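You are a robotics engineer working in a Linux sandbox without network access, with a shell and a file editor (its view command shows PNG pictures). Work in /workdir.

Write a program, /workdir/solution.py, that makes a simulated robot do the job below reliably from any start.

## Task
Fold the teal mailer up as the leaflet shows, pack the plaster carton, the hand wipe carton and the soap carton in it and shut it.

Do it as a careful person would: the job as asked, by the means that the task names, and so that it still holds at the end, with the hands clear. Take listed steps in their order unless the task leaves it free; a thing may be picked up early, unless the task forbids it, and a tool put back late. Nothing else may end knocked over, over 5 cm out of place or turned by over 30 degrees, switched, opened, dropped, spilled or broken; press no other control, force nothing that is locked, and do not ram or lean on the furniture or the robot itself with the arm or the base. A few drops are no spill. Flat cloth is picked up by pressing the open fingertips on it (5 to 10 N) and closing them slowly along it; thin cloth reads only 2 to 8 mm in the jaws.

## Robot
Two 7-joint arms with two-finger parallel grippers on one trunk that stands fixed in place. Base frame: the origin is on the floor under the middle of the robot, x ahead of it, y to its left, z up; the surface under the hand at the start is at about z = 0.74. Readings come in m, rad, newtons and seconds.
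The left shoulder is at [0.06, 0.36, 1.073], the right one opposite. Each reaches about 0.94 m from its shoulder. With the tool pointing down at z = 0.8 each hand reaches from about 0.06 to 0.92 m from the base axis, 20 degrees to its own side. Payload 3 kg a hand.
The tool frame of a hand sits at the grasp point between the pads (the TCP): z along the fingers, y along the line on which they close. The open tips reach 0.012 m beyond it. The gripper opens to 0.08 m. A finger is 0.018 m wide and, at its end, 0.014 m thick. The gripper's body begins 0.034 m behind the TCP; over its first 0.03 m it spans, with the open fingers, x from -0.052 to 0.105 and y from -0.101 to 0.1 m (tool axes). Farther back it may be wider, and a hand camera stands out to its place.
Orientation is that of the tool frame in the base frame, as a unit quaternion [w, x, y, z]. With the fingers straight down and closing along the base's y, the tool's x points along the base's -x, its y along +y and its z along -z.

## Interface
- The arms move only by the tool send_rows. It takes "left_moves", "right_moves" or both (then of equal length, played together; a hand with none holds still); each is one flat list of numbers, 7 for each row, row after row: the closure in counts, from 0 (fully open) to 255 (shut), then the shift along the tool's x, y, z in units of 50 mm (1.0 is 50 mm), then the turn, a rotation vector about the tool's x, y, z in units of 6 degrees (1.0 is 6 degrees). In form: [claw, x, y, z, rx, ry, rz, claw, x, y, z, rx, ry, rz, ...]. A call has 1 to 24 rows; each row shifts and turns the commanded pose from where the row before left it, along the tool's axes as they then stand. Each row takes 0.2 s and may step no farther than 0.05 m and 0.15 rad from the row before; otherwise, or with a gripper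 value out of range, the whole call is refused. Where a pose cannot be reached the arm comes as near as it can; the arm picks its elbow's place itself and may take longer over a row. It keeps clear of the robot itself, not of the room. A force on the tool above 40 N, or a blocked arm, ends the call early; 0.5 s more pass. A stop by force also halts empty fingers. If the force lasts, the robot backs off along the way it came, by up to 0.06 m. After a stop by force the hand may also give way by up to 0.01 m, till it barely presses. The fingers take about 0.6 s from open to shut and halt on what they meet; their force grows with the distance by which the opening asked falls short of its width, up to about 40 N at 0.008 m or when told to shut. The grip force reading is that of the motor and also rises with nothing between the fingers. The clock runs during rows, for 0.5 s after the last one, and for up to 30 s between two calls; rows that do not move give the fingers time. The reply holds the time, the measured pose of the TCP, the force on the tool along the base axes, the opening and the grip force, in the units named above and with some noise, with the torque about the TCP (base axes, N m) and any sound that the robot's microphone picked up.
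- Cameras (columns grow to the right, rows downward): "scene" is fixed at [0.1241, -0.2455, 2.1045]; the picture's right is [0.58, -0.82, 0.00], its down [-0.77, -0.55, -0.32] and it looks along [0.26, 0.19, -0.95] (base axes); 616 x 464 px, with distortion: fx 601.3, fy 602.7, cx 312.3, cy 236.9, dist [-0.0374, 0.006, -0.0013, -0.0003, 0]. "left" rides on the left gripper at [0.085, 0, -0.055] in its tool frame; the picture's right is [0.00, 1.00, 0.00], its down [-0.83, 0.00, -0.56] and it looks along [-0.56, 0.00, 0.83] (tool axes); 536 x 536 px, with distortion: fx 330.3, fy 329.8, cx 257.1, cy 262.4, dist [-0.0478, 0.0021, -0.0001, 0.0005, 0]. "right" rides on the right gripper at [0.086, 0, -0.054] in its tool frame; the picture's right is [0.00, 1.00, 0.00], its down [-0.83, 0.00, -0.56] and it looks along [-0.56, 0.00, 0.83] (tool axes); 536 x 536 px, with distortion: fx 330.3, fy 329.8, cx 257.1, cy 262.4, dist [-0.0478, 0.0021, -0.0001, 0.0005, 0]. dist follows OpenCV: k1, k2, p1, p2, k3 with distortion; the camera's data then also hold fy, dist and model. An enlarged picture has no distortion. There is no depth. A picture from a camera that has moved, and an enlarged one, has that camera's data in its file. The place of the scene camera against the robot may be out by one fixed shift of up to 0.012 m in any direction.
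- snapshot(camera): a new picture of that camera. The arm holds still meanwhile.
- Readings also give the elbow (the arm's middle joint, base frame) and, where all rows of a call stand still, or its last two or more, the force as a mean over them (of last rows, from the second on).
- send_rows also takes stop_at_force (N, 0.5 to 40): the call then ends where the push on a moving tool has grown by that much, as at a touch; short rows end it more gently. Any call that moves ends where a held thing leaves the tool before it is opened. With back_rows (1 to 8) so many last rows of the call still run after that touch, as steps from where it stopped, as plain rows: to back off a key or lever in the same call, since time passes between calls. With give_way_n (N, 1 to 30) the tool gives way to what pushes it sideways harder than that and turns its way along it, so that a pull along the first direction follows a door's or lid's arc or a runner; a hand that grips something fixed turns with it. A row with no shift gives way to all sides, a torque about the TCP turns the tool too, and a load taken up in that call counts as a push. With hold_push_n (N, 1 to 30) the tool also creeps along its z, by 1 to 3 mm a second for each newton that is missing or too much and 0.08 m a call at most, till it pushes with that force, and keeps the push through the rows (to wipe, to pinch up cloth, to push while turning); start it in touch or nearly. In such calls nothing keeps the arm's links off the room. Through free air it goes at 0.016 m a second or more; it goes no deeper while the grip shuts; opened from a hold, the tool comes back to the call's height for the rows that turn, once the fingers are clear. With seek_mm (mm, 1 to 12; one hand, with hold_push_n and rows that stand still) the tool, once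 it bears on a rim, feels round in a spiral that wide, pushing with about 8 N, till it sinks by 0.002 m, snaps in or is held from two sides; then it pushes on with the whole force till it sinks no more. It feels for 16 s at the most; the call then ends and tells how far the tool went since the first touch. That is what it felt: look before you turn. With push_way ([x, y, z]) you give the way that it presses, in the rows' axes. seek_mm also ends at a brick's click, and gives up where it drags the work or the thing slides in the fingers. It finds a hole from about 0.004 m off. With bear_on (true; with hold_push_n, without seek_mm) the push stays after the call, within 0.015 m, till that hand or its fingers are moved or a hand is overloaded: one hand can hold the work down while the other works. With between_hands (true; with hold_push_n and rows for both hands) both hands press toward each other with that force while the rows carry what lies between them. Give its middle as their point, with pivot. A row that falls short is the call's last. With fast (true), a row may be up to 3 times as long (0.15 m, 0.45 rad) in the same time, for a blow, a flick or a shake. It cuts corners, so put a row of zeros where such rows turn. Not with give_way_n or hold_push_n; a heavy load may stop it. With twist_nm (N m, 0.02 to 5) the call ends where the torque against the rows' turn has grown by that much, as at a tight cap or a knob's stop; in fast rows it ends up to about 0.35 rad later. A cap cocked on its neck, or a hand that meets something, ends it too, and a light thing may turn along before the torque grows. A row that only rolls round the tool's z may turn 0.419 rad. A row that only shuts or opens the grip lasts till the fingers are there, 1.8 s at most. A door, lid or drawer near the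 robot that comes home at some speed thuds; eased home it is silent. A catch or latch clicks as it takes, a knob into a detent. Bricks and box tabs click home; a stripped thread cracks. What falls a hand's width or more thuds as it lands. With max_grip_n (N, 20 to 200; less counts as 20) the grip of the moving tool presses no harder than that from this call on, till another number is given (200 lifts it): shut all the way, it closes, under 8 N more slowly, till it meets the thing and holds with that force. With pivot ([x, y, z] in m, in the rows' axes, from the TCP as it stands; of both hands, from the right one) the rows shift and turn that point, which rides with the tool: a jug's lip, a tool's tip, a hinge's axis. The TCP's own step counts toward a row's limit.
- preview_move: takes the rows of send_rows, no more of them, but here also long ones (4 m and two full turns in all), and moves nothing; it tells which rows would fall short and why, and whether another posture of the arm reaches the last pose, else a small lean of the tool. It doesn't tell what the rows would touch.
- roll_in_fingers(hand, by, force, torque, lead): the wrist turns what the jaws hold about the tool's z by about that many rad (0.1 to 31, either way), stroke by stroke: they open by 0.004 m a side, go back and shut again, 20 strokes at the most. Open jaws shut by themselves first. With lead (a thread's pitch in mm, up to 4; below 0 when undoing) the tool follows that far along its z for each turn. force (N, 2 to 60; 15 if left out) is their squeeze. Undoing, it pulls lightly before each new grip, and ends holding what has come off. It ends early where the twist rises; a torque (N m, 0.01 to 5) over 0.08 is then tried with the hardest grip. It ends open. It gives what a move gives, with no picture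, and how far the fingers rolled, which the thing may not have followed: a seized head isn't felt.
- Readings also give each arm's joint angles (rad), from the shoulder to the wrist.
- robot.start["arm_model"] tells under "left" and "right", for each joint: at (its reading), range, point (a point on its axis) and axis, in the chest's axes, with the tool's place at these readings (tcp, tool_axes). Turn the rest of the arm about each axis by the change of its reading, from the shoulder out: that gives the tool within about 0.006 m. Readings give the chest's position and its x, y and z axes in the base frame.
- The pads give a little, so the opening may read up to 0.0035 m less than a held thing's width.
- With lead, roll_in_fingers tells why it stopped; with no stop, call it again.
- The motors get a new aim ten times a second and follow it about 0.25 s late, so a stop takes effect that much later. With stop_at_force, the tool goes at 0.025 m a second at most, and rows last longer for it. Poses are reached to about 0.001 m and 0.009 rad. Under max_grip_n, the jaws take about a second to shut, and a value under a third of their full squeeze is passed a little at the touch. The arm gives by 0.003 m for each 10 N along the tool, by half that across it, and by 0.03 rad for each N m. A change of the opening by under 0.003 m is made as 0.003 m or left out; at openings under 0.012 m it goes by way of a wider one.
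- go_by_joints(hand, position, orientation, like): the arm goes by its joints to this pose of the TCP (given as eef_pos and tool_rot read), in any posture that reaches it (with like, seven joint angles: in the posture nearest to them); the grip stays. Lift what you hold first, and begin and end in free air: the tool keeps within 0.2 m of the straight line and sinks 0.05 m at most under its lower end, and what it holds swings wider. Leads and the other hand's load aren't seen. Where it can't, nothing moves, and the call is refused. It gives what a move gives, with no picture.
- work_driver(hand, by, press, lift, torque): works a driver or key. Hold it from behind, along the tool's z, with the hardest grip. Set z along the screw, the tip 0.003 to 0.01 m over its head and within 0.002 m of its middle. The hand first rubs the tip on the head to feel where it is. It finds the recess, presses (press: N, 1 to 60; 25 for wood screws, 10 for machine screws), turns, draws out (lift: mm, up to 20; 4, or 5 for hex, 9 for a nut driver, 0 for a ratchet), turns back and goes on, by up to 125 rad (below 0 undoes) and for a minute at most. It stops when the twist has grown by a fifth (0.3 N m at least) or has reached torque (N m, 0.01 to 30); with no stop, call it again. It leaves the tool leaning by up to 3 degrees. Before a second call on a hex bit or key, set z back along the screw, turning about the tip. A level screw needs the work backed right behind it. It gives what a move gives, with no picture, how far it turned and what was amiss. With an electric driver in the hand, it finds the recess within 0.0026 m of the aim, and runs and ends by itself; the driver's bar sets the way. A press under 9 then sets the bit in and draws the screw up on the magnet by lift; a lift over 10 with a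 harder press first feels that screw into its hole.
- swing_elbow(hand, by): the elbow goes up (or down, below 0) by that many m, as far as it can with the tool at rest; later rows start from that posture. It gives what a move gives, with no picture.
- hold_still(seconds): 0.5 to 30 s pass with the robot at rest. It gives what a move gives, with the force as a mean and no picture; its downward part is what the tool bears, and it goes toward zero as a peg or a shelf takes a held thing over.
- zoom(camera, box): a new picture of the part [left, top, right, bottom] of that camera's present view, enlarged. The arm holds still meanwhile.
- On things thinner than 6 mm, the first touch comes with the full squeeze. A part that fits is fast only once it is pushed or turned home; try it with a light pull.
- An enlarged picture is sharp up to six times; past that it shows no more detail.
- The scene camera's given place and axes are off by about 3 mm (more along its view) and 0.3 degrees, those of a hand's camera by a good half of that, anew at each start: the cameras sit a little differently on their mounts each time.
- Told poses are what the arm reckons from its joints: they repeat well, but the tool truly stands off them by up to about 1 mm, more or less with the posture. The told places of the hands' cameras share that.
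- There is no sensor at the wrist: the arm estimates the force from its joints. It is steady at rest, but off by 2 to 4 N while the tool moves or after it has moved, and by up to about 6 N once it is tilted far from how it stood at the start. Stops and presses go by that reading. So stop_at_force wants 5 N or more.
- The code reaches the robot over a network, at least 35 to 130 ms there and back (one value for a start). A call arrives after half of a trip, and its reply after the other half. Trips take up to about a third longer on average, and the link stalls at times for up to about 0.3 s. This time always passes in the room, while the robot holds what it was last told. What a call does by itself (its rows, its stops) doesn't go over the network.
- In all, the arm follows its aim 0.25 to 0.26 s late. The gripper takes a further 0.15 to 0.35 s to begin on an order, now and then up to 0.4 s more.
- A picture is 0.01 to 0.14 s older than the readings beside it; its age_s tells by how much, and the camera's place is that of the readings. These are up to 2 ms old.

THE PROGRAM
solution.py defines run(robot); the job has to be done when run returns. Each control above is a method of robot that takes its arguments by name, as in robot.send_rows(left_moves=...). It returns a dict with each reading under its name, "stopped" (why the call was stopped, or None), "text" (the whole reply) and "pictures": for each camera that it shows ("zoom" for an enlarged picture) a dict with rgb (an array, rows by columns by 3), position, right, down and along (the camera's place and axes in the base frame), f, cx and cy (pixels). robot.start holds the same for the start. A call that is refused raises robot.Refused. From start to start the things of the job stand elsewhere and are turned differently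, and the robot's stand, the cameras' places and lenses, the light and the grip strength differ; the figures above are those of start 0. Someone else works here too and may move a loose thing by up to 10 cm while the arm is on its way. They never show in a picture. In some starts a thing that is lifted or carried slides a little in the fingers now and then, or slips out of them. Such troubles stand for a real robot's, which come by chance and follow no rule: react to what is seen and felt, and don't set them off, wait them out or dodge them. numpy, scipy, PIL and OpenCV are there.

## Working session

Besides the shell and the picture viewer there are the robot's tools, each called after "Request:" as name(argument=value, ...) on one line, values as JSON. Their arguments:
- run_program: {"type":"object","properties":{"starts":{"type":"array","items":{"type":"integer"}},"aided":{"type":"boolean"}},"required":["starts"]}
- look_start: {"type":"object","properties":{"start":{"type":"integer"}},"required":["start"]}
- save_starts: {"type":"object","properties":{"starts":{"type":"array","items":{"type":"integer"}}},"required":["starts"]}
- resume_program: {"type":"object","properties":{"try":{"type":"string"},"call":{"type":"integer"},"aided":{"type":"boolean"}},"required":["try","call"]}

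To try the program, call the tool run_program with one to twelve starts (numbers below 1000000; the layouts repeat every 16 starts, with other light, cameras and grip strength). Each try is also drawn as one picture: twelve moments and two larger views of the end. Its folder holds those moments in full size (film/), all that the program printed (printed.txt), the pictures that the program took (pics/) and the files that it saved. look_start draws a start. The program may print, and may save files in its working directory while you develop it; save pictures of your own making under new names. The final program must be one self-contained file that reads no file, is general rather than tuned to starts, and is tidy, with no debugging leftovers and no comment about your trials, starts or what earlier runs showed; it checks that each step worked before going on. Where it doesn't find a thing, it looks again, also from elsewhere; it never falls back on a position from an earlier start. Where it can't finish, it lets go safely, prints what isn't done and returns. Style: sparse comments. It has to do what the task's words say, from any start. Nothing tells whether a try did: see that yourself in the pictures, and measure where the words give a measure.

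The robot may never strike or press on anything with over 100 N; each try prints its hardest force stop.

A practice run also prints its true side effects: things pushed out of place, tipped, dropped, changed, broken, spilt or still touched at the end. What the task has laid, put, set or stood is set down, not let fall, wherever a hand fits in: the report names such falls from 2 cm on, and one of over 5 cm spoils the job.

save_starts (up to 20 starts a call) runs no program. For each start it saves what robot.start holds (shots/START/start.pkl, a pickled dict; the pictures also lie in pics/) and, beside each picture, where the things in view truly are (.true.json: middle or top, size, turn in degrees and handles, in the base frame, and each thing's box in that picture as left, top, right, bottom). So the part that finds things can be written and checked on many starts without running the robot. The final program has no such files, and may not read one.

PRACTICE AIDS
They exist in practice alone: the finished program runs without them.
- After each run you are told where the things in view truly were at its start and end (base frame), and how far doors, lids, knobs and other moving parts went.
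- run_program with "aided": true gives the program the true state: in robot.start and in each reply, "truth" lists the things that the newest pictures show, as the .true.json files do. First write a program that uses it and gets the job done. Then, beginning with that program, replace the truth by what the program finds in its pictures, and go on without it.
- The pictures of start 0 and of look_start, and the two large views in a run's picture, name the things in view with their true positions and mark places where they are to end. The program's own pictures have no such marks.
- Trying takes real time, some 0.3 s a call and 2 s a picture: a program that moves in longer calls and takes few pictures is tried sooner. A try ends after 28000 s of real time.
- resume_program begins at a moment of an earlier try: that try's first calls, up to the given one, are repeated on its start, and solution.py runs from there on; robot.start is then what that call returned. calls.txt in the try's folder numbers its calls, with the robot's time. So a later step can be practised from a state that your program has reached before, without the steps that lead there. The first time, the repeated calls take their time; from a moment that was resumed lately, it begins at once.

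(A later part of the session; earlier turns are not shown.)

```bash
cd /workdir && ls && ls runs | tail -8 && wc -l src/*.py && cat src/a_base.py
```

```text
data
dev
pics
runs
shots
solution.py
src
start0
tmp
tools_montage.py
070_start0
070_start10
070_start15
070_start3
070_start6
071_start0
071_start13
071_start5
  216 src/a_base.py
  290 src/b_vision.py
  129 src/c_poses.py
  551 src/d_job.py
   14 src/s1.py
   64 src/z_dev.py
 1264 total
"""Fold the teal mailer up, pack the three cartons in it and shut it.

Lengths are in mm and angles in degrees; heights count from the table. The mailer's frame has
its origin under the middle of its floor, x along the box and y toward the lid. Side +1 or -1
is the one at +x or -x.
"""
import cv2
import numpy as np
from scipy.optimize import least_squares
from scipy.spatial.transform import Rotation

TABLE = np.array([0.0, 0.0, 740.0])
HANDS = {'left': 1, 'right': -1}
TIP = np.array([9.0, 14.0, 12.3])  # half sizes of the shut fingertips and their reach past the TCP
TRAVEL = 270.0
ELBOW_OUT = [-1.5, 0.8, 1.8, 2.4, -0.9, 1.05, 0.9]


class Snag(Exception):
    """A move did not go as planned; the step may be tried again."""


class GiveUp(Exception):
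    """A step cannot be finished."""


def sin(a):
    return np.sin(np.radians(a))


def cos(a):
    return np.cos(np.radians(a))


def wrap(a, period=360):
    return (a + period / 2) % period - period / 2


def rx(a):
    return np.array([[1, 0, 0], [0, cos(a), -sin(a)], [0, sin(a), cos(a)]])


def ry(a):
    return np.array([[cos(a), 0, sin(a)], [0, 1, 0], [-sin(a), 0, cos(a)]])


def rz(a):
    return np.array([[cos(a), -sin(a), 0], [sin(a), cos(a), 0], [0, 0, 1]])


def tool(along, camera):
    """Tool axes with the fingers along one direction and the camera toward another."""
    z = np.array(along, float) / np.linalg.norm(along)
    x = np.array(camera, float) - z * np.dot(camera, z)
    x /= np.linalg.norm(x)
    return np.column_stack([x, np.cross(z, x), z])


def upright(azimuth):
    return tool((0, 0, -1), (cos(azimuth), sin(azimuth), 0))


def raised(pose, by):
    return pose[0] + [0, 0, by], pose[1]


def at_height(pose, z):
    return np.array([pose[0][0], pose[0][1], z]), pose[1]


class Frame:
    """A place and heading on the table."""

    def __init__(self, x, y, yaw):
        self.origin, self.yaw, self.axes = np.array([x, y, 0.0]), float(yaw), rz(yaw)

    def point(self, p):
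        return self.origin + np.asarray(p, float) @ self.axes.T

    def local(self, p):
        return (np.asarray(p, float) - self.origin) @ self.axes

    def pose(self, p, axes):
        return self.point(p), self.axes @ axes

    def sub(self, x, y, turn=0):
        return Frame(*self.point((x, y, 0))[:2], self.yaw + turn)

    def toward(self, other, part):
        xy = self.origin + part * (other.origin - self.origin)
        return Frame(xy[0], xy[1], self.yaw + part * wrap(other.yaw - self.yaw))


class Arms:
    """Moves the hands along lists of poses and keeps track of what they were told."""

    def __init__(self, robot):
        self.robot, self.reply, self.clicked = robot, robot.start, False
        self.told = {hand: self.pose(hand) for hand in HANDS}
        self.jaws = {hand: self.opening(hand) for hand in HANDS}

    def pose(self, hand):
        w, x, y, z = self.reply[hand + '_tool_rot']
        return 1000 * np.array(self.reply[hand + '_eef_pos']) - TABLE, Rotation.from_quat([x, y, z, w]).as_matrix()

    def force(self, hand):
        return np.array(self.reply[hand + '_contact_force'])

    def opening(self, hand):
        return 1000 * self.reply[hand + '_opening']

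    def take(self, reply):
        self.reply = reply
        self.clicked |= any('heard' in line and 'click' in line for line in reply['text'].splitlines())

    def dwell(self, seconds):
        self.take(self.robot.hold_still(seconds=seconds))

    def rows(self, ways, step):
        """Cut the hands' ways into rows, so that they pass their poses together."""
        ways = {hand: [self.told[hand]] + ([way] if isinstance(way, tuple) else way) for hand, way in ways.items()}
        rows = {hand: [] for hand in ways}
        for leg in range(1, max(map(len, ways.values()))):
            legs = {}
            for hand, way in ways.items():
                (p, axes), (q, goal) = way[min(leg, len(way)) - 1], way[min(leg, len(way) - 1)]
                legs[hand] = p, axes, q - p, Rotation.from_matrix(axes.T @ goal).as_rotvec()
            n = int(max(max(np.linalg.norm(shift) / step, np.linalg.norm(turn) / 0.14)
                        for _, _, shift, turn in legs.values()) - 1e-6) + 1
            for hand, (p, axes, shift, turn) in legs.items():
                rows[hand] += [(p + shift * k / n, axes @ Rotation.from_rotvec(turn * k / n).as_matrix())
                               for k in range(1, n + 1)]
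        return rows

    def send(self, ways, **options):
        for hand, way in ways.items():
            (p, axes), numbers = self.told[hand], []
            for q, goal in way:
                turn = Rotation.from_matrix(axes.T @ goal).as_rotvec(degrees=True)
                numbers += [np.clip(255 * (1 - self.jaws[hand] / 80), 0, 255), *(axes.T @ (q - p) / 50), *(turn / 6)]
                p, axes = q, goal
            self.told[hand], options[hand + '_moves'] = (p, axes), [float(n) for n in numbers]
        self.take(self.robot.send_rows(**options))
        why = self.reply['stopped']
        short = [hand for hand in ways if hand + ' hand out of reach' in self.reply['text']]
        for hand in HANDS:
            if hand in short or why and (hand in ways or 'limit' in why):
                self.told[hand] = self.pose(hand)
        if short:
            raise Snag('the %s hand fell short' % short[0])
        return why

    def move(self, ways, step=45, jaws=None, wait=0, retries=3, **options):
        """Play a pose or a list of poses for each hand in ways, taking up again after a force stop."""
        ways = self.rows(ways, step)
        for hand, way in ways.items():
            way += way[-1:] * wait
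            length = len(way)
            if jaws is not None:
                self.jaws[hand] = jaws[hand] if isinstance(jaws, dict) else jaws
        row = 0
        while row < length:
            idle = {hand: pose for hand, pose in self.told.items() if hand not in ways}
            why = self.send({hand: way[row:row + 24] for hand, way in ways.items()}, **options)
            if not why:
                row += 24
                continue
            retries -= 1
            if 'limit' not in why or retries < 0:
                raise Snag(why)
            row = max(0, row + int(why.split('row ')[1].split()[0]) - 3)
            for hand, pose in idle.items():
                if np.linalg.norm(pose[0] - self.told[hand][0]) > 2:
                    self.move({hand: pose}, step=1.5, retries=retries)
            self.move({hand: way[row] for hand, way in ways.items()}, step=3, retries=retries)

    def hop(self, goals, height=TRAVEL, jaws=None):
        """Go up, then set the jaws while going across, then go down."""
        if any(self.told[hand][0][2] < height - 1 for hand in goals):
            self.move({hand: at_height(self.told[hand], max(height, self.told[hand][0][2])) for hand in goals})
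        self.move({hand: [at_height(goal, max(height, goal[0][2])), goal] for hand, goal in goals.items()}, jaws=jaws)

    def unfold(self, hand, pose):
        """Reach a pose by the joints, with the elbow out to the side."""
        x, y, z, w = Rotation.from_matrix(pose[1]).as_quat().tolist()
        self.take(self.robot.go_by_joints(hand=hand, position=((pose[0] + TABLE) / 1000).tolist(),
                                          orientation=[w, x, y, z], like=ELBOW_OUT))
        self.told[hand] = pose

    def elbows_out(self, hands=HANDS):
        """The forearms meet when the elbows stand straight up."""
        for hand in hands:
            p, axes = self.pose(hand)
            shoulder = np.array([60, 360 * HANDS[hand], 1073]) - TABLE
            line = p - 207 * axes[:, 2] - shoulder
            line /= np.linalg.norm(line)
            elbow = 1000 * np.array(self.reply[hand + '_elbow']) - TABLE - shoulder
            elbow -= line * (elbow @ line)
            top = np.linalg.norm(elbow) * np.sqrt(1 - line[2] ** 2)
            if elbow[2] > top * cos(36):
                self.take(self.robot.swing_elbow(hand=hand, by=float(top * cos(50) - elbow[2]) / 1000))

    def let_go(self):
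        """Open what is pinched, draw each hand back along its fingers and lift it."""
        for hand in HANDS:
            p, axes = self.told[hand] = self.pose(hand)
            if p[2] > TRAVEL - 20:
                continue
            width = self.opening(hand)
            back = (p - 110 * axes[:, 2], axes)
            for way, options in (((p, axes), dict(jaws=min(80, width + 24) if width > 1.5 else 0, wait=3)),
                                 (back, dict(step=15)), (at_height(back, max(TRAVEL, back[0][2])), {})):
                try:
                    self.move({hand: way}, retries=1, **options)
                except Snag as snag:
                    print('while letting go:', snag)
```

```bash
cd /workdir && cat src/d_job.py
```

```text
WORKER = {1: 'right', -1: 'left'}
SIDE_NAMES = {1: 'right', -1: 'left'}
# name: (x in the box where it is lowered, x where it is let go, height of the TCP there)
PACKING = {'plaster carton': (-41, -41, 27.5), 'hand wipe carton': (11, -13, 33.5), 'soap carton': (39, 39, 33.5)}
GRIP_HEIGHT = 20


class Job:
    def __init__(self, robot):
        self.robot, self.arms = robot, Arms(robot)
        self.move, self.hop = self.arms.move, self.arms.hop
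        self.mounts = {hand: np.zeros(6) for hand in HANDS}
        self.mailer, self.cartons, self.span = Mailer(Frame(540, -60, 0)), {}, None

    @property
    def box(self):
        return self.mailer.frame

    @property
    def fold(self):
        return self.mailer.fold

    def view(self, hand):
        return View(self.robot.snapshot(camera=hand)['pictures'][hand], hand, self.mounts[hand])

    def views(self, poses):
        self.hop(poses, jaws=80)
        self.arms.elbows_out()
        return [self.view(hand) for hand in poses]

    def survey_poses(self, shift=0):
        return {hand: (np.array([540 - abs(shift), shift - 60 + 287 * s, 330]), rx(19 * s) @ upright(90 * s))
                for hand, s in HANDS.items()}

    def look_poses(self, turn=0):
        points = np.vstack(self.mailer.outlines())
        x, y, z = (points.min(axis=0) + points.max(axis=0)) / 2
        return {hand: (np.array([min(x, 570) + 140 * cos(100 + turn), y + 140 * s * sin(100 + turn), 270 + 0.6 * z]),
                       upright((100 + turn) * s)) for hand, s in HANDS.items()}

    def rest_pose(self, hand):
        return np.array([450, self.box.origin[1] + 400 * HANDS[hand], 300]), upright(100 * HANDS[hand])

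    def reach(self, goals, jaws=0):
        """Bring hands to their work and the other one out of the way."""
        self.hop({hand: goals.get(hand) or self.rest_pose(hand) for hand in HANDS}, jaws=jaws)

    def look(self, *creases):
        for turn in (0, 25):
            mailer = locate(self.mailer, self.views(self.look_poses(turn)), creases)
            if mailer is None:
                self.mailer = search(self.mailer, self.views(self.survey_poses(turn)))
                continue
            moved, self.mailer = np.linalg.norm(mailer.frame.origin - self.box.origin), mailer
            if moved < 50 or turn:
                return
        raise GiveUp('finding the mailer')

    def achieve(self, what, done, action, creases=(), tries=3):
        """Do a step, look, and do it again until it is seen to have worked."""
        while not done():
            tries -= 1
            if tries < 0:
                raise GiveUp(what)
            try:
                action()
            except Snag as snag:
                print('%s: %s' % (what, snag))
                self.arms.let_go()
            self.look(*creases)

    def lies_at(self, place, within=15):
        return np.linalg.norm(self.box.origin - place.origin) < within and abs(wrap(self.box.yaw - place.yaw)) < 5

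    def get_bearings(self):
        """Find the work area, the blank and the cartons, and calibrate the cameras on the blank."""
        for hand, pose in self.survey_poses().items():
            self.arms.unfold(hand, pose)
        for shift in (0, 60, -60):
            views = self.views(self.survey_poses(shift))
            self.span = table_end(views[1], -1), table_end(views[0], 1)
            self.mailer = search(self.mailer, views)
            if None not in self.span and mismatch(self.mailer, views) < 0.3:
                break
        else:
            raise GiveUp('finding the mailer')
        x, y, _ = self.box.point((0, 55, 0))
        views += self.views({hand: (np.array([min(x, 570) - 90, y + 190 * s, 300]), upright(180))
                             for hand, s in HANDS.items()})
        views += self.views(self.look_poses())
        self.mailer, self.mounts = calibrate(shuffle(self.mailer, views, (4, 2)), views)
        if mismatch(self.mailer, views) > 0.3:
            raise GiveUp('finding the mailer')
        for name in CARTONS:
            self.find(name, views)

    def find(self, name, views=()):
        place, miss = find_carton(name, views, self.span)
        for shift in (0, -90, 90):
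            if miss < 6:
                break
            place, miss = find_carton(name, self.views(self.survey_poses(shift)), self.span)
        if place is None:
            raise GiveUp('finding the ' + name)
        self.cartons[name] = place

    def pick(self, name):
        """Take a carton across its width, looking again from just above it. Returns the hand."""
        place = self.cartons[name]
        hand = 'left' if place.origin[1] > self.box.origin[1] else 'right'

        def above(z):
            middle = 180 - 15 * HANDS[hand]
            return place.point((0, 0, z)), upright(middle + wrap(place.yaw - middle, 180))

        self.reach({hand: above(130)}, jaws=80)
        for z in (110, 90, 90, 90):
            seen, miss = find_carton(name, [self.view(hand)], self.span)
            if seen is None:
                raise Snag('the %s is not where it was seen' % name)
            moved, place = np.linalg.norm(seen.origin - place.origin), seen
            self.cartons[name] = place
            if moved < 6 and miss < 3 and z < 100:
                break
            self.move({hand: above(z - 30 * (z > 100))})
        self.move({hand: above(36)})
        self.move({hand: above(GRIP_HEIGHT)}, step=5, retries=0, stop_at_force=12)
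        self.move({hand: above(GRIP_HEIGHT)}, jaws=0, wait=3)
        if abs(self.arms.opening(hand) + 1.5 - CARTONS[name][1]) > 4:
            raise Snag('the %s is not held across its width' % name)
        self.move({hand: above(48)}, step=15)
        return hand

    def park(self, name, place):
        hand = self.pick(name)
        spot = place.point((0, 0, 0)), upright(place.yaw)
        self.move({hand: at_height(spot, 48)}, step=30)
        self.move({hand: at_height(spot, GRIP_HEIGHT + 1)}, step=7)
        self.move({hand: at_height(spot, GRIP_HEIGHT + 1)}, jaws=80, wait=3)
        self.move({hand: at_height(spot, 90)})
        self.cartons[name] = place

    def working_room(self, flat, upright_place):
        """Points on the table that the mailer or a fingertip will pass over."""
        blank = PATTERN.point[::3]
        blank = np.vstack([blank, blank * 0.6, blank * 0.25])
        room = [flat.point(np.vstack([blank, [(0, 325, 0), (50, 320, 0), (22, -165, 0)]]))]
        for pair, places in plan_drags(self.box, flat):
            room += [place.point(blank) for place in places]
            room += [[in_corner(place, pair, side, 15, 0)[0] for side in SIDES] for place in (places[0], places[-1])]
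        room += [flat.toward(upright_place, part).point(blank[blank[:, 1] < 130]) for part in np.linspace(0, 1, 9)]
        room += [upright_place.point([(side * x, y, 0) for side in SIDES for x in (245, 280) for y in (-50, -20)])]
        return np.vstack(room)

    def make_room(self, room):
        """Set the cartons that lie in the way aside."""
        for name in list(CARTONS) * 3:
            here = self.cartons[name]
            if clearance(room, name, here) > 15:
                continue
            others = np.array([place.point((x, 0, 0)) for other, place in self.cartons.items() if other != name
                               for x in (-25, 0, 25)])

            def cost(spot):
                lack = max(0, 35 - clearance(room, name, spot)) + max(0, 62 - clearance(others, name, spot))
                return 30 * lack + np.linalg.norm(spot.origin - here.origin)

            left = here.origin[1] > self.box.origin[1]
            ys = self.span[1] - np.arange(32, 200, 15) if left else self.span[0] + np.arange(42, 200, 15)
            spot = min((Frame(x, y, 180) for x in range(430, 700, 20) for y in ys), key=cost)
            try:
                self.park(name, spot)
                self.find(name, [self.view('left' if left else 'right')])
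            except Snag as snag:
                print('setting the %s aside: %s' % (name, snag))
                self.arms.let_go()
                self.find(name)
            self.looked = False

    def drag_blank(self, goal):
        pair, places = plan_drags(self.box, goal)[0]
        sides = sorted(SIDES, key=lambda side: -in_corner(self.box, pair, side, 0, 0)[0][1])

        def ways(stops):
            return {hand: [in_corner(place, pair, side, gap, z) for place, gap, z in stops]
                    for hand, side in zip(HANDS, sides)}

        self.reach({hand: way[0] for hand, way in ways([(self.box, 7, 60)]).items()})
        self.move(ways([(self.box, 7, 20)]))
        self.move(ways([(self.box, 7, 13.1), (self.box, 1.5, 13.1)]), step=2)
        self.move(ways([(place, 1.5, 13.1) for place in places[1:]]))
        self.move(ways([(places[-1], 6, 14), (places[-1], 6, 100)]))
        self.mailer.frame = places[-1]

    def press(self, hand, frame, x, y, axes, force):
        """Hold the card down with a fingertip; the arm gives by about 1 mm for 2.7 N."""
        self.move({hand: corner(frame, (x, y, 7), axes)})
        idle, z = self.arms.force(hand)[2], 3 - force / 2.8
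        for _ in range(3):
            self.move({hand: corner(frame, (x, y, z), axes)}, step=2)
            lack = force - self.arms.force(hand)[2] + idle
            if lack < 2.5:
                return
            z -= lack / 2.6

    def felt(self, hand, crease):
        p, axes = self.arms.pose(hand)
        return crease.local(p + axes @ LEADING_CORNER)

    def overfold(self, hand, crease, length, start, top, dwell):
        """Card springs back by about half, and less when it is held a while."""
        self.move({hand: [behind_flap(crease, length, a) for a in (*np.arange(start, top - 10, 9), top - 10,
                                                                   top - 6, top - 3, top)]})
        if dwell:
            self.arms.dwell(dwell)
        self.move({hand: [behind_flap(crease, length, a) for a in range(top - 10, 50, -12)]
                   + [pusher(crease, -length, 45, 28)]})

    def raise_tuck(self):
        """Prise the tuck flap up by its edge; it is the handle for the long walls."""
        crease, length, bite = self.box.sub(0, 231.6, 180), 52, 6.5
        if self.fold['tuck'] > 16:
            self.reach({'left': pusher(crease, -90, 110, 28), 'right': corner(crease, (0, 56, 110), HOLDING)})
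            self.press('right', crease, 0, 56, HOLDING, 16)
            self.move({'left': pusher(crease, -72, 11, 28)})
            self.overfold('left', crease, length, self.fold['tuck'] - 4, 120, 0)
            return self.fold.update(tuck=57)
        self.reach({'left': pusher(crease, -length - 30, 110), 'right': corner(crease, (0, 56, 110), HOLDING)})
        self.move({'left': [pusher(crease, -length - 8, 50), pusher(crease, -length - 5, 4)]})
        self.move({'left': pusher(crease, -length - 5, -1.5)}, step=2)
        table = self.felt('left', crease)[2]
        self.press('right', crease, 0, 56, HOLDING, 19)
        y = -length + bite + 1
        for _ in range(3):
            self.move({'left': pusher(crease, y, table)}, step=2)
            edge = self.felt('left', crease)[1]
            if y - edge > bite - 1:
                break
            y = edge + bite + 1
        crease = crease.sub(0, edge + length)

        def arc(angle, depth, lean=0):
            return pusher(crease, (depth - length) * cos(angle), table + (length - depth) * sin(angle), lean)

        # The edge slips off the finger at first, but keeps enough of a kink for a second bite.
        self.move({'left': [arc(a, bite) for a in np.linspace(0, 30, 9)[1:]]})
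        self.move({'left': [arc(a, depth) for a, depth in zip(np.linspace(30, 9, 6), (bite, bite, bite, 3, 0, -4))]
                   + [raised(arc(0, -5), 3)]})
        self.move({'left': [raised(arc(0, depth), 0.3) for depth in (-4, 5)]}, step=2)
        self.move({'left': [raised(arc(a, np.interp(a, [16, 40], [5, 13]), np.interp(a, [0, 16], [0, 28])), 0.3)
                            for a in (4, 8, 12, 16, 22, 30, 40, 50, 60)]})
        self.move({'right': raised(self.arms.told['right'], 2)}, step=2)
        self.overfold('left', crease, length, 68, 120, 0)
        self.fold.update(tuck=57)

    def tuck_hinge(self):
        """The y and z of the tuck flap's crease, and the flap's slope."""
        back, slope = self.fold['back'], self.fold['back'] + self.fold['lid']
        return ((59 + 58 * cos(back) + 114.6 * cos(slope), 1.5 + 58 * sin(back) + 114.6 * sin(slope)),
                slope + self.fold['tuck'])

    def hoist(self, spot, axes, crease, x, top, twist, low):
        """Hold the card down at spot and swing what lies beyond the crease up by the tuck flap, then down to low."""
        box, (hinge, slope) = self.box, self.tuck_hinge()
        slope, start = max(65, slope), np.degrees(np.arctan2(hinge[1] - 1.5, hinge[0] - crease))

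        def swung(angle, out=36):
            place = crease + (231.3 - crease) * cos(angle), 1.5 + (231.3 - crease) * sin(angle)
            return on_tuck(box, place, np.interp(angle, [start, top], [slope, twist]), x, out)

        self.reach({'left': on_tuck(box, hinge, slope, x, 120), 'right': corner(box, (*spot, 110), axes)},
                   jaws={'left': 36, 'right': 0})
        self.press('right', box, *spot, axes, 15.5)
        self.move({'left': on_tuck(box, hinge, slope, x)}, step=20)
        self.pinch('left')
        self.move({'left': [swung(a) for a in (*np.arange(start + 5, top, 5), *np.arange(top, low - 1, -5))]})
        self.move({'left': swung(low)}, jaws=50, wait=3)
        self.move({'left': swung(low, 110)})

    def pinch(self, hand):
        self.move({hand: self.arms.told[hand]}, jaws=0, wait=3)
        if self.arms.opening(hand) > 7:
            raise Snag('the %s hand holds more than the card' % hand)

    def crease_front(self):
        axes = rz(6) @ ry(3) @ rx(22) @ PLUMB
        self.hoist((0, -88), axes, -59, 30, 60, 110, 15)
        self.move({'right': corner(self.box, (0, -88, 3.5), axes)}, step=2)
        self.move({'right': corner(self.box, (0, -135, 60), axes)}, step=15)
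        self.fold.update(front=18)

    def fold_front(self):
        crease = self.box.sub(22, -59)
        self.reach({'right': pusher(crease, -90, 110, 28), 'left': corner(crease, (0, 72, 110), HOLDING)})
        self.press('left', crease, 0, 72, HOLDING, 16)
        self.move({'right': pusher(crease, -80, 30, 28)})
        self.move({'right': [pusher(crease, -75, 11, 28), behind_flap(crease, 58, 18)]}, step=15)
        self.overfold('right', crease, 58, 18, 148, 6)
        self.fold.update(front=83)

    def crease_back(self):
        self.hoist((-38, -26), rz(6) @ ry(3) @ rx(-3) @ PLUMB, 59, 50, 85, 105, 45)
        self.fold.update(back=35, lid=0, tuck=35)

    def fold_back(self):
        """Push the back wall over from under the lid."""
        crease, axes = self.box.sub(-36, 59, 180), rz(6) @ ry(3) @ rx(-3) @ PLUMB
        self.reach({'left': pusher(crease, -215, 45, 38), 'right': corner(self.box, (-38, -26, 110), axes)})
        self.press('right', self.box, -38, -26, axes, 16)
        self.move({'left': pusher(crease, -150, 45, 38)})
        self.move({'left': pusher(crease, -12, 50, 40)}, step=8)
        self.move({'left': [on_face(crease, a, 52, 42) for a in np.linspace(98, 143, 12)]})
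        self.arms.dwell(6)
        self.move({'left': [on_face(crease, a, 52, 42) for a in range(133, 80, -12)] + [pusher(crease, -170, 45, 38)]},
                  step=20)
        self.fold.update(back=68, lid=-27, tuck=33)

    def hold_front(self, side, worker=None, aside=1):
        """Pinch the front wall with the hand that does not work on this side; returns the hand and its poses."""
        hand, angle = WORKER[-side], self.fold['front']

        def held(lift=-2, out=40, box=self.box, angle=max(90, angle + 1)):
            return on_front(box, side, angle, lift, out, aside)

        self.reach({hand: held(0, 110, self.box.sub(0, -30 * (aside < 1)), angle), WORKER[side]: worker},
                   jaws={hand: 36, WORKER[side]: 0})
        self.move({hand: [held(0, 90, angle=angle), held(0, angle=angle)]}, step=20)
        self.pinch(hand)
        self.move({hand: held()}, step=3)
        return hand, held

    def leave_front(self, hand, held):
        self.move({hand: held(0, box=self.box)}, jaws=36, wait=3)
        self.move({hand: [held(0, 90, self.box), held(0, 150, self.box.sub(0, -40))]})

    def carry(self, goal, aside):
        hand, held = self.hold_front(1, aside=aside)
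        self.move({hand: [held(2, box=self.box.toward(goal, part)) for part in np.linspace(0, 1, 17)[1:]]
                   + [held(0, box=goal)]})
        self.mailer.frame = goal
        self.leave_front(hand, held)

    def fold_ears(self, side):
        box, hand = self.box, WORKER[side]
        grip = self.hold_front(side, box.pose((side * 210, -70, 160), PLUMB))
        for wall, name, wall_angle in ((-1, 'front ear', 90), (1, 'back ear', min(88, self.fold['back'] + 6))):
            if self.fold[name, side] > EAR_FOLDED:
                continue
            way = [behind_ear(box, side, wall, wall_angle, a) for a in (-12, *np.arange(0, 91, 15), *range(100, 151, 10))]
            beside = way[0][0] + box.axes @ (side * 45, 0, 0), way[0][1]
            self.move({hand: [raised(beside, 70), beside] + way})
            self.arms.dwell(4)
            way = [behind_ear(box, side, wall, wall_angle, a) for a in np.linspace(150, 50, 7)[1:]]
            self.move({hand: way + [raised(way[-1], 70)]})
            self.fold[name, side] = 86
        self.move({hand: box.pose((side * 210, -70, 160), PLUMB)})
        self.leave_front(*grip)

    def raise_side(self, side):
        """Lift the box a little, so that a finger gets under the side flap, and stand the flap up."""
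        hand, crease = WORKER[side], self.box.sub(side * 100.7, -31 - 14 * side, side * 90)
        holder, held = self.hold_front(side, pusher(crease, -150, 110, 28))
        self.move({holder: held(42), hand: pusher(crease, -150, 20, 28)}, step=20)
        self.move({hand: [pusher(crease, -135, 10.5, 28)] + [behind_flap(crease, 125, a, 15) for a in (9, 14)]}, step=8)
        self.move({holder: [held(lift) for lift in (30, 20, 12, 6, 2, 0, -2)]})
        self.move({hand: [behind_flap(crease, 128 - 0.2 * a, a, 15) for a in np.linspace(14, 88, 15)]})
        self.move({hand: [behind_flap(crease, 113, a, 15) for a in np.linspace(88, 36, 7)] + [pusher(crease, -130, 75, 28)]})
        self.fold['outer', side] = 39
        self.leave_front(holder, held)

    def hold_tuck(self, side, worker):
        """Stand the back wall upright by twisting the tuck flap; its ear would jam the side wall otherwise."""
        hand, box, (hinge, slope) = WORKER[-side], self.box, self.tuck_hinge()

        def held(hinge, slope, out=34):
            pose = on_tuck(box, hinge, slope, -side * 50, out, -side * 20)
            return pose[0], pose[1] @ rz(90 - 90 * side)

        self.reach({hand: held(hinge, slope, 100), WORKER[side]: worker}, jaws={hand: 60, WORKER[side]: 0})
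        self.move({hand: held(hinge, slope)}, step=20)
        self.pinch(hand)
        upright_hinge = 59 + 58 * cos(92) + 114.6 * cos(77), 1.5 + 58 * sin(92) + 114.6 * sin(77)
        self.move({hand: held(upright_hinge, 103)}, step=8)
        return hand, lambda out=34: held(upright_hinge, 103, out)

    def roll_side(self, side):
        """Curl the side flap over the ears, squeeze it, and press on it until its tabs click."""
        box, hand = self.box, WORKER[side]
        outer, roll = self.fold['outer', side] - 6, self.fold['top', side] + self.fold['inner', side]
        roll, jaws = (roll - 10, 46) if roll > 55 else (0, 0)
        first = behind_side(box, side, outer, roll, jaws)
        ready = first[0] + box.axes @ (side * 25, 0, 40), first[1]
        by_tuck = self.fold['back'] < 80
        holder, held = self.hold_tuck(side, ready) if by_tuck else self.hold_front(side, ready)
        self.move({hand: [behind_side(box, side, a, roll, jaws) for a in np.linspace(outer, 88, 8)]}, jaws=jaws)
        if not jaws:
            self.move({hand: [behind_side(box, side, 90, a, 0) for a in (10, 20, 30, 45)]})
            self.move({hand: [behind_side(box, side, 90, 45, width) for width in (12, 24, 36, 46)]}, jaws=46, wait=2)
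        self.move({hand: [behind_side(box, side, 90, a, 46) for a in np.linspace(max(55, roll), max(85, roll), 4)]})

        def astride(jaws, z):
            return astride_side(box, side, 13 + 0.83 * jaws, z, jaws)

        self.move({hand: astride(46, 24)}, step=6, retries=0)
        self.move({hand: astride(46, 17.5)}, step=3)
        self.move({hand: [astride(width, 17.5) for width in (36, 26, 16, 9)]}, jaws=0, wait=3)
        self.arms.clicked = False
        for _ in range(8):
            self.move({hand: astride(9, 11)}, step=2)
            self.move({hand: astride(9, 8)}, jaws=26, step=0.5)
            if self.arms.clicked:
                break
            self.move({hand: astride(9, 17.5)}, step=4)
            self.move({hand: astride(9, 17.5)}, jaws=0, wait=3)
        self.move({hand: astride(9, 110)})
        if self.arms.clicked:
            self.fold.update({'front': 88, 'back': 88, ('outer', side): 90, ('top', side): 85, ('inner', side): 95,
                              ('front ear', side): 90, ('back ear', side): 90})
        if by_tuck:
            self.move({holder: held()}, jaws=60, wait=3)
            self.move({holder: held(100)})
        else:
            self.leave_front(holder, held)

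    def pack(self, name):
        """Set a carton on the floor of the box; the second one pushes the first aside to make room."""
        hand = self.pick(name)
        box, (x, end, z) = self.box, PACKING[name]
        p, axes = self.arms.told[hand]
        held, miss = find_carton(name, [self.view(hand)], self.span, p[2] - GRIP_HEIGHT)
        slid = np.clip((held.origin - p) @ axes[:, 0], -20, 20) if miss < 3 else 0

        def at(x, z):
            return box.pose((x, 6 + slid, z), PLUMB)

        self.move({hand: [at(HANDS[hand] * -200, 48), at(HANDS[hand] * -170, 95), at(x, 95)]}, step=30)
        self.move({hand: at(x, z + 12)}, step=20)
        self.move({hand: [at(x, z), at(end, z)]}, step=5)
        self.move({hand: at(end, z)}, jaws=self.arms.opening(hand) + 9, wait=3)
        self.move({hand: [at(end, 90), box.pose((0, -25, 140), PLUMB)]})
        self.move({hand: self.arms.told[hand]}, jaws=80, wait=2)
        self.cartons[name] = box.sub(end, 6, 90)
        self.find_packed(name, self.view(hand))

    def find_packed(self, name, view):
        place, miss = find_carton(name, [view], self.span, 3)
        if place is None:
            raise Snag('the %s is not in the box' % name)
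        self.cartons[name] = place

    def packed(self, name):
        return np.all(np.abs(self.box.local(self.cartons[name].origin)[:2]) < (75, 30))

    def fold_wing(self, side):
        """Sweep the wing forward with one finger, then squeeze it toward the lid between both."""
        box, hand, slope = self.box, WORKER[side], min(65, self.fold['back'] + self.fold['lid'])

        def at(*numbers, **others):
            return at_wing(box, side, *numbers, **others)

        grip = self.hold_front(side, at(120, -32, slope=slope), aside=0.35)
        self.move({hand: at(36, -32, slope=slope)}, step=20, jaws=46)
        self.move({hand: [at(36, -14, slope=a) for a in np.linspace(slope, 90, 4)]}, step=12)
        self.move({hand: [at(*spot) for spot in ((36, 0), (34, 12), (29, 26), (20, 34), (10, 35), (2, 34), (-8, 33),
                                                 (-18, 32), (-27, 30))]}, step=8)
        self.move({hand: [at(-30, 25, 32), at(-34, 17, 18)]}, jaws=18, step=4, wait=3)
        self.arms.dwell(6)
        self.move({hand: at(-28, 32)}, jaws=46, step=4, wait=1)
        self.move({hand: [at(-15, 36), at(5, 36), at(90, 36)]}, step=15)
        self.fold['wing', side] = 90
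        self.leave_front(*grip)

    def tip_lid(self):
        """Crease the lid forward, so that it hangs over the box."""
        slope = self.fold['back'] + self.fold['lid']
        self.reach({'left': behind_lid(self.box, slope, 25)})
        self.move({'left': [behind_lid(self.box, a) for a in np.linspace(slope, 150, 15)]}, wait=3)
        self.move({'left': [behind_lid(self.box, a) for a in np.linspace(150, 100, 6)]})
        self.fold.update(lid=26)

    def shut_lid(self):
        """One hand backs the box. The other steers the tuck flap in with one finger and presses the lid with the other."""
        box, now = self.box, (self.fold['back'] + self.fold['lid'], self.fold['tuck'])

        def backing(y, z):
            return corner(box, (0, y, z), BACKING, (0, -1, -1))

        self.reach({'left': backing(85, 130)})
        self.move({'left': backing(70, 28)})
        self.move({'left': backing(61.5, 28)}, step=4)
        self.arms.elbows_out()
        self.hop({'right': over_lid(box, tuck_spot(*now, 32, 25), 42)}, jaws=42)
        spots = [tuck_spot(*np.maximum(now, stage), 32) for stage in (now, (124, 52), (130, 62), (133, 72), (135, 84),
                                                                      (137, 96), (139, 108), (141, 116), (146, 116))]
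        spots += [tuck_spot(*stage) for stage in ((151, 116, 31), (155, 114, 29), (159, 110, 26), (163, 104, 23))]
        self.move({'right': [over_lid(box, spot, 42) for spot in spots]}, step=6)
        y, z = spots[-1] + (42 * cos(28), 42 * sin(28) - 3)
        self.move({'right': over_lid(box, (y, z), 42, 1)}, step=3)
        self.move({'right': [over_lid(box, (y, z), width, 1) for width in (42, 52, 62, 72)]}, jaws=72, wait=2)
        self.move({'right': over_lid(box, (y - 10, 66), 72, 1, 20)}, step=5)
        self.move({'right': over_lid(box, (y - 10, 58), 72, 1, 20)}, step=2)
        self.arms.dwell(5)
        self.move({'right': over_lid(box, (y - 20, 110), 72, 1, 20), 'left': backing(80, 40)}, step=6)
        self.fold.update(lid=90, tuck=90)

    def folded(self, what, crease, angle, action, *others, tries=3):
        self.achieve(what, lambda: self.fold[crease] > angle, action, (crease,) + others, tries)

    def fold_up(self):
        middle = np.clip(np.mean(self.span), -110, 0)
        flat, facing = Frame(510, middle - 50, -20), Frame(530, middle, -90)
        if self.fold['tuck'] < 10:
            self.looked = True
            self.make_room(self.working_room(flat, facing))
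            if not self.looked:
                self.look()
            self.achieve('laying the blank ready', lambda: self.lies_at(flat), lambda: self.drag_blank(flat), tries=7)
        if self.fold['back'] < 20:
            self.folded('raising the tuck flap', 'tuck', 42, self.raise_tuck, tries=5)
        self.folded('creasing the front wall', 'front', 12, self.crease_front, 'tuck')
        self.folded('folding the front wall up', 'front', 76, self.fold_front)
        self.folded('creasing the back wall', 'back', 22, self.crease_back, 'lid', 'tuck')
        self.folded('folding the back wall up', 'back', 60, self.fold_back, 'lid', 'tuck')
        if self.fold['wing', 1] < 45:
            self.achieve('turning the mailer', lambda: self.lies_at(facing, 30), lambda: self.carry(facing, 1))
        for side in SIDES:
            ears = ('front ear', side), ('back ear', side)
            self.achieve('folding the %s ears in' % SIDE_NAMES[side],
                         lambda: min(self.fold[ear] for ear in ears) > EAR_FOLDED, lambda: self.fold_ears(side), ears)
        for side in SIDES:
            outer, top, inner = ('outer', side), ('top', side), ('inner', side)
            self.folded('raising the %s side wall' % SIDE_NAMES[side], outer, 25, lambda: self.raise_side(side))
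            self.achieve('locking the %s side wall' % SIDE_NAMES[side],
                         lambda: self.fold[outer] > 82 and self.fold[top] + self.fold[inner] > 160,
                         lambda: self.roll_side(side), (outer, top, inner, 'back', 'lid', 'tuck'))

    def fill(self):
        for name in PACKING:
            self.achieve('packing the ' + name, lambda: self.packed(name), lambda: self.pack(name), tries=4)

    def shut(self):
        for side in SIDES:
            self.folded('folding the %s wing in' % SIDE_NAMES[side], ('wing', side), 83,
                        lambda: self.fold_wing(side), 'lid', 'tuck')
        place = Frame(510, -30, -20)
        self.achieve('turning the box', lambda: self.lies_at(place, 30), lambda: self.carry(place, 0.35), ('lid', 'tuck'))
        self.folded('tipping the lid forward', 'lid', 15, self.tip_lid, 'tuck')
        self.folded('shutting the lid', 'lid', 84, self.shut_lid, 'tuck')


EAR_FOLDED = 78
```

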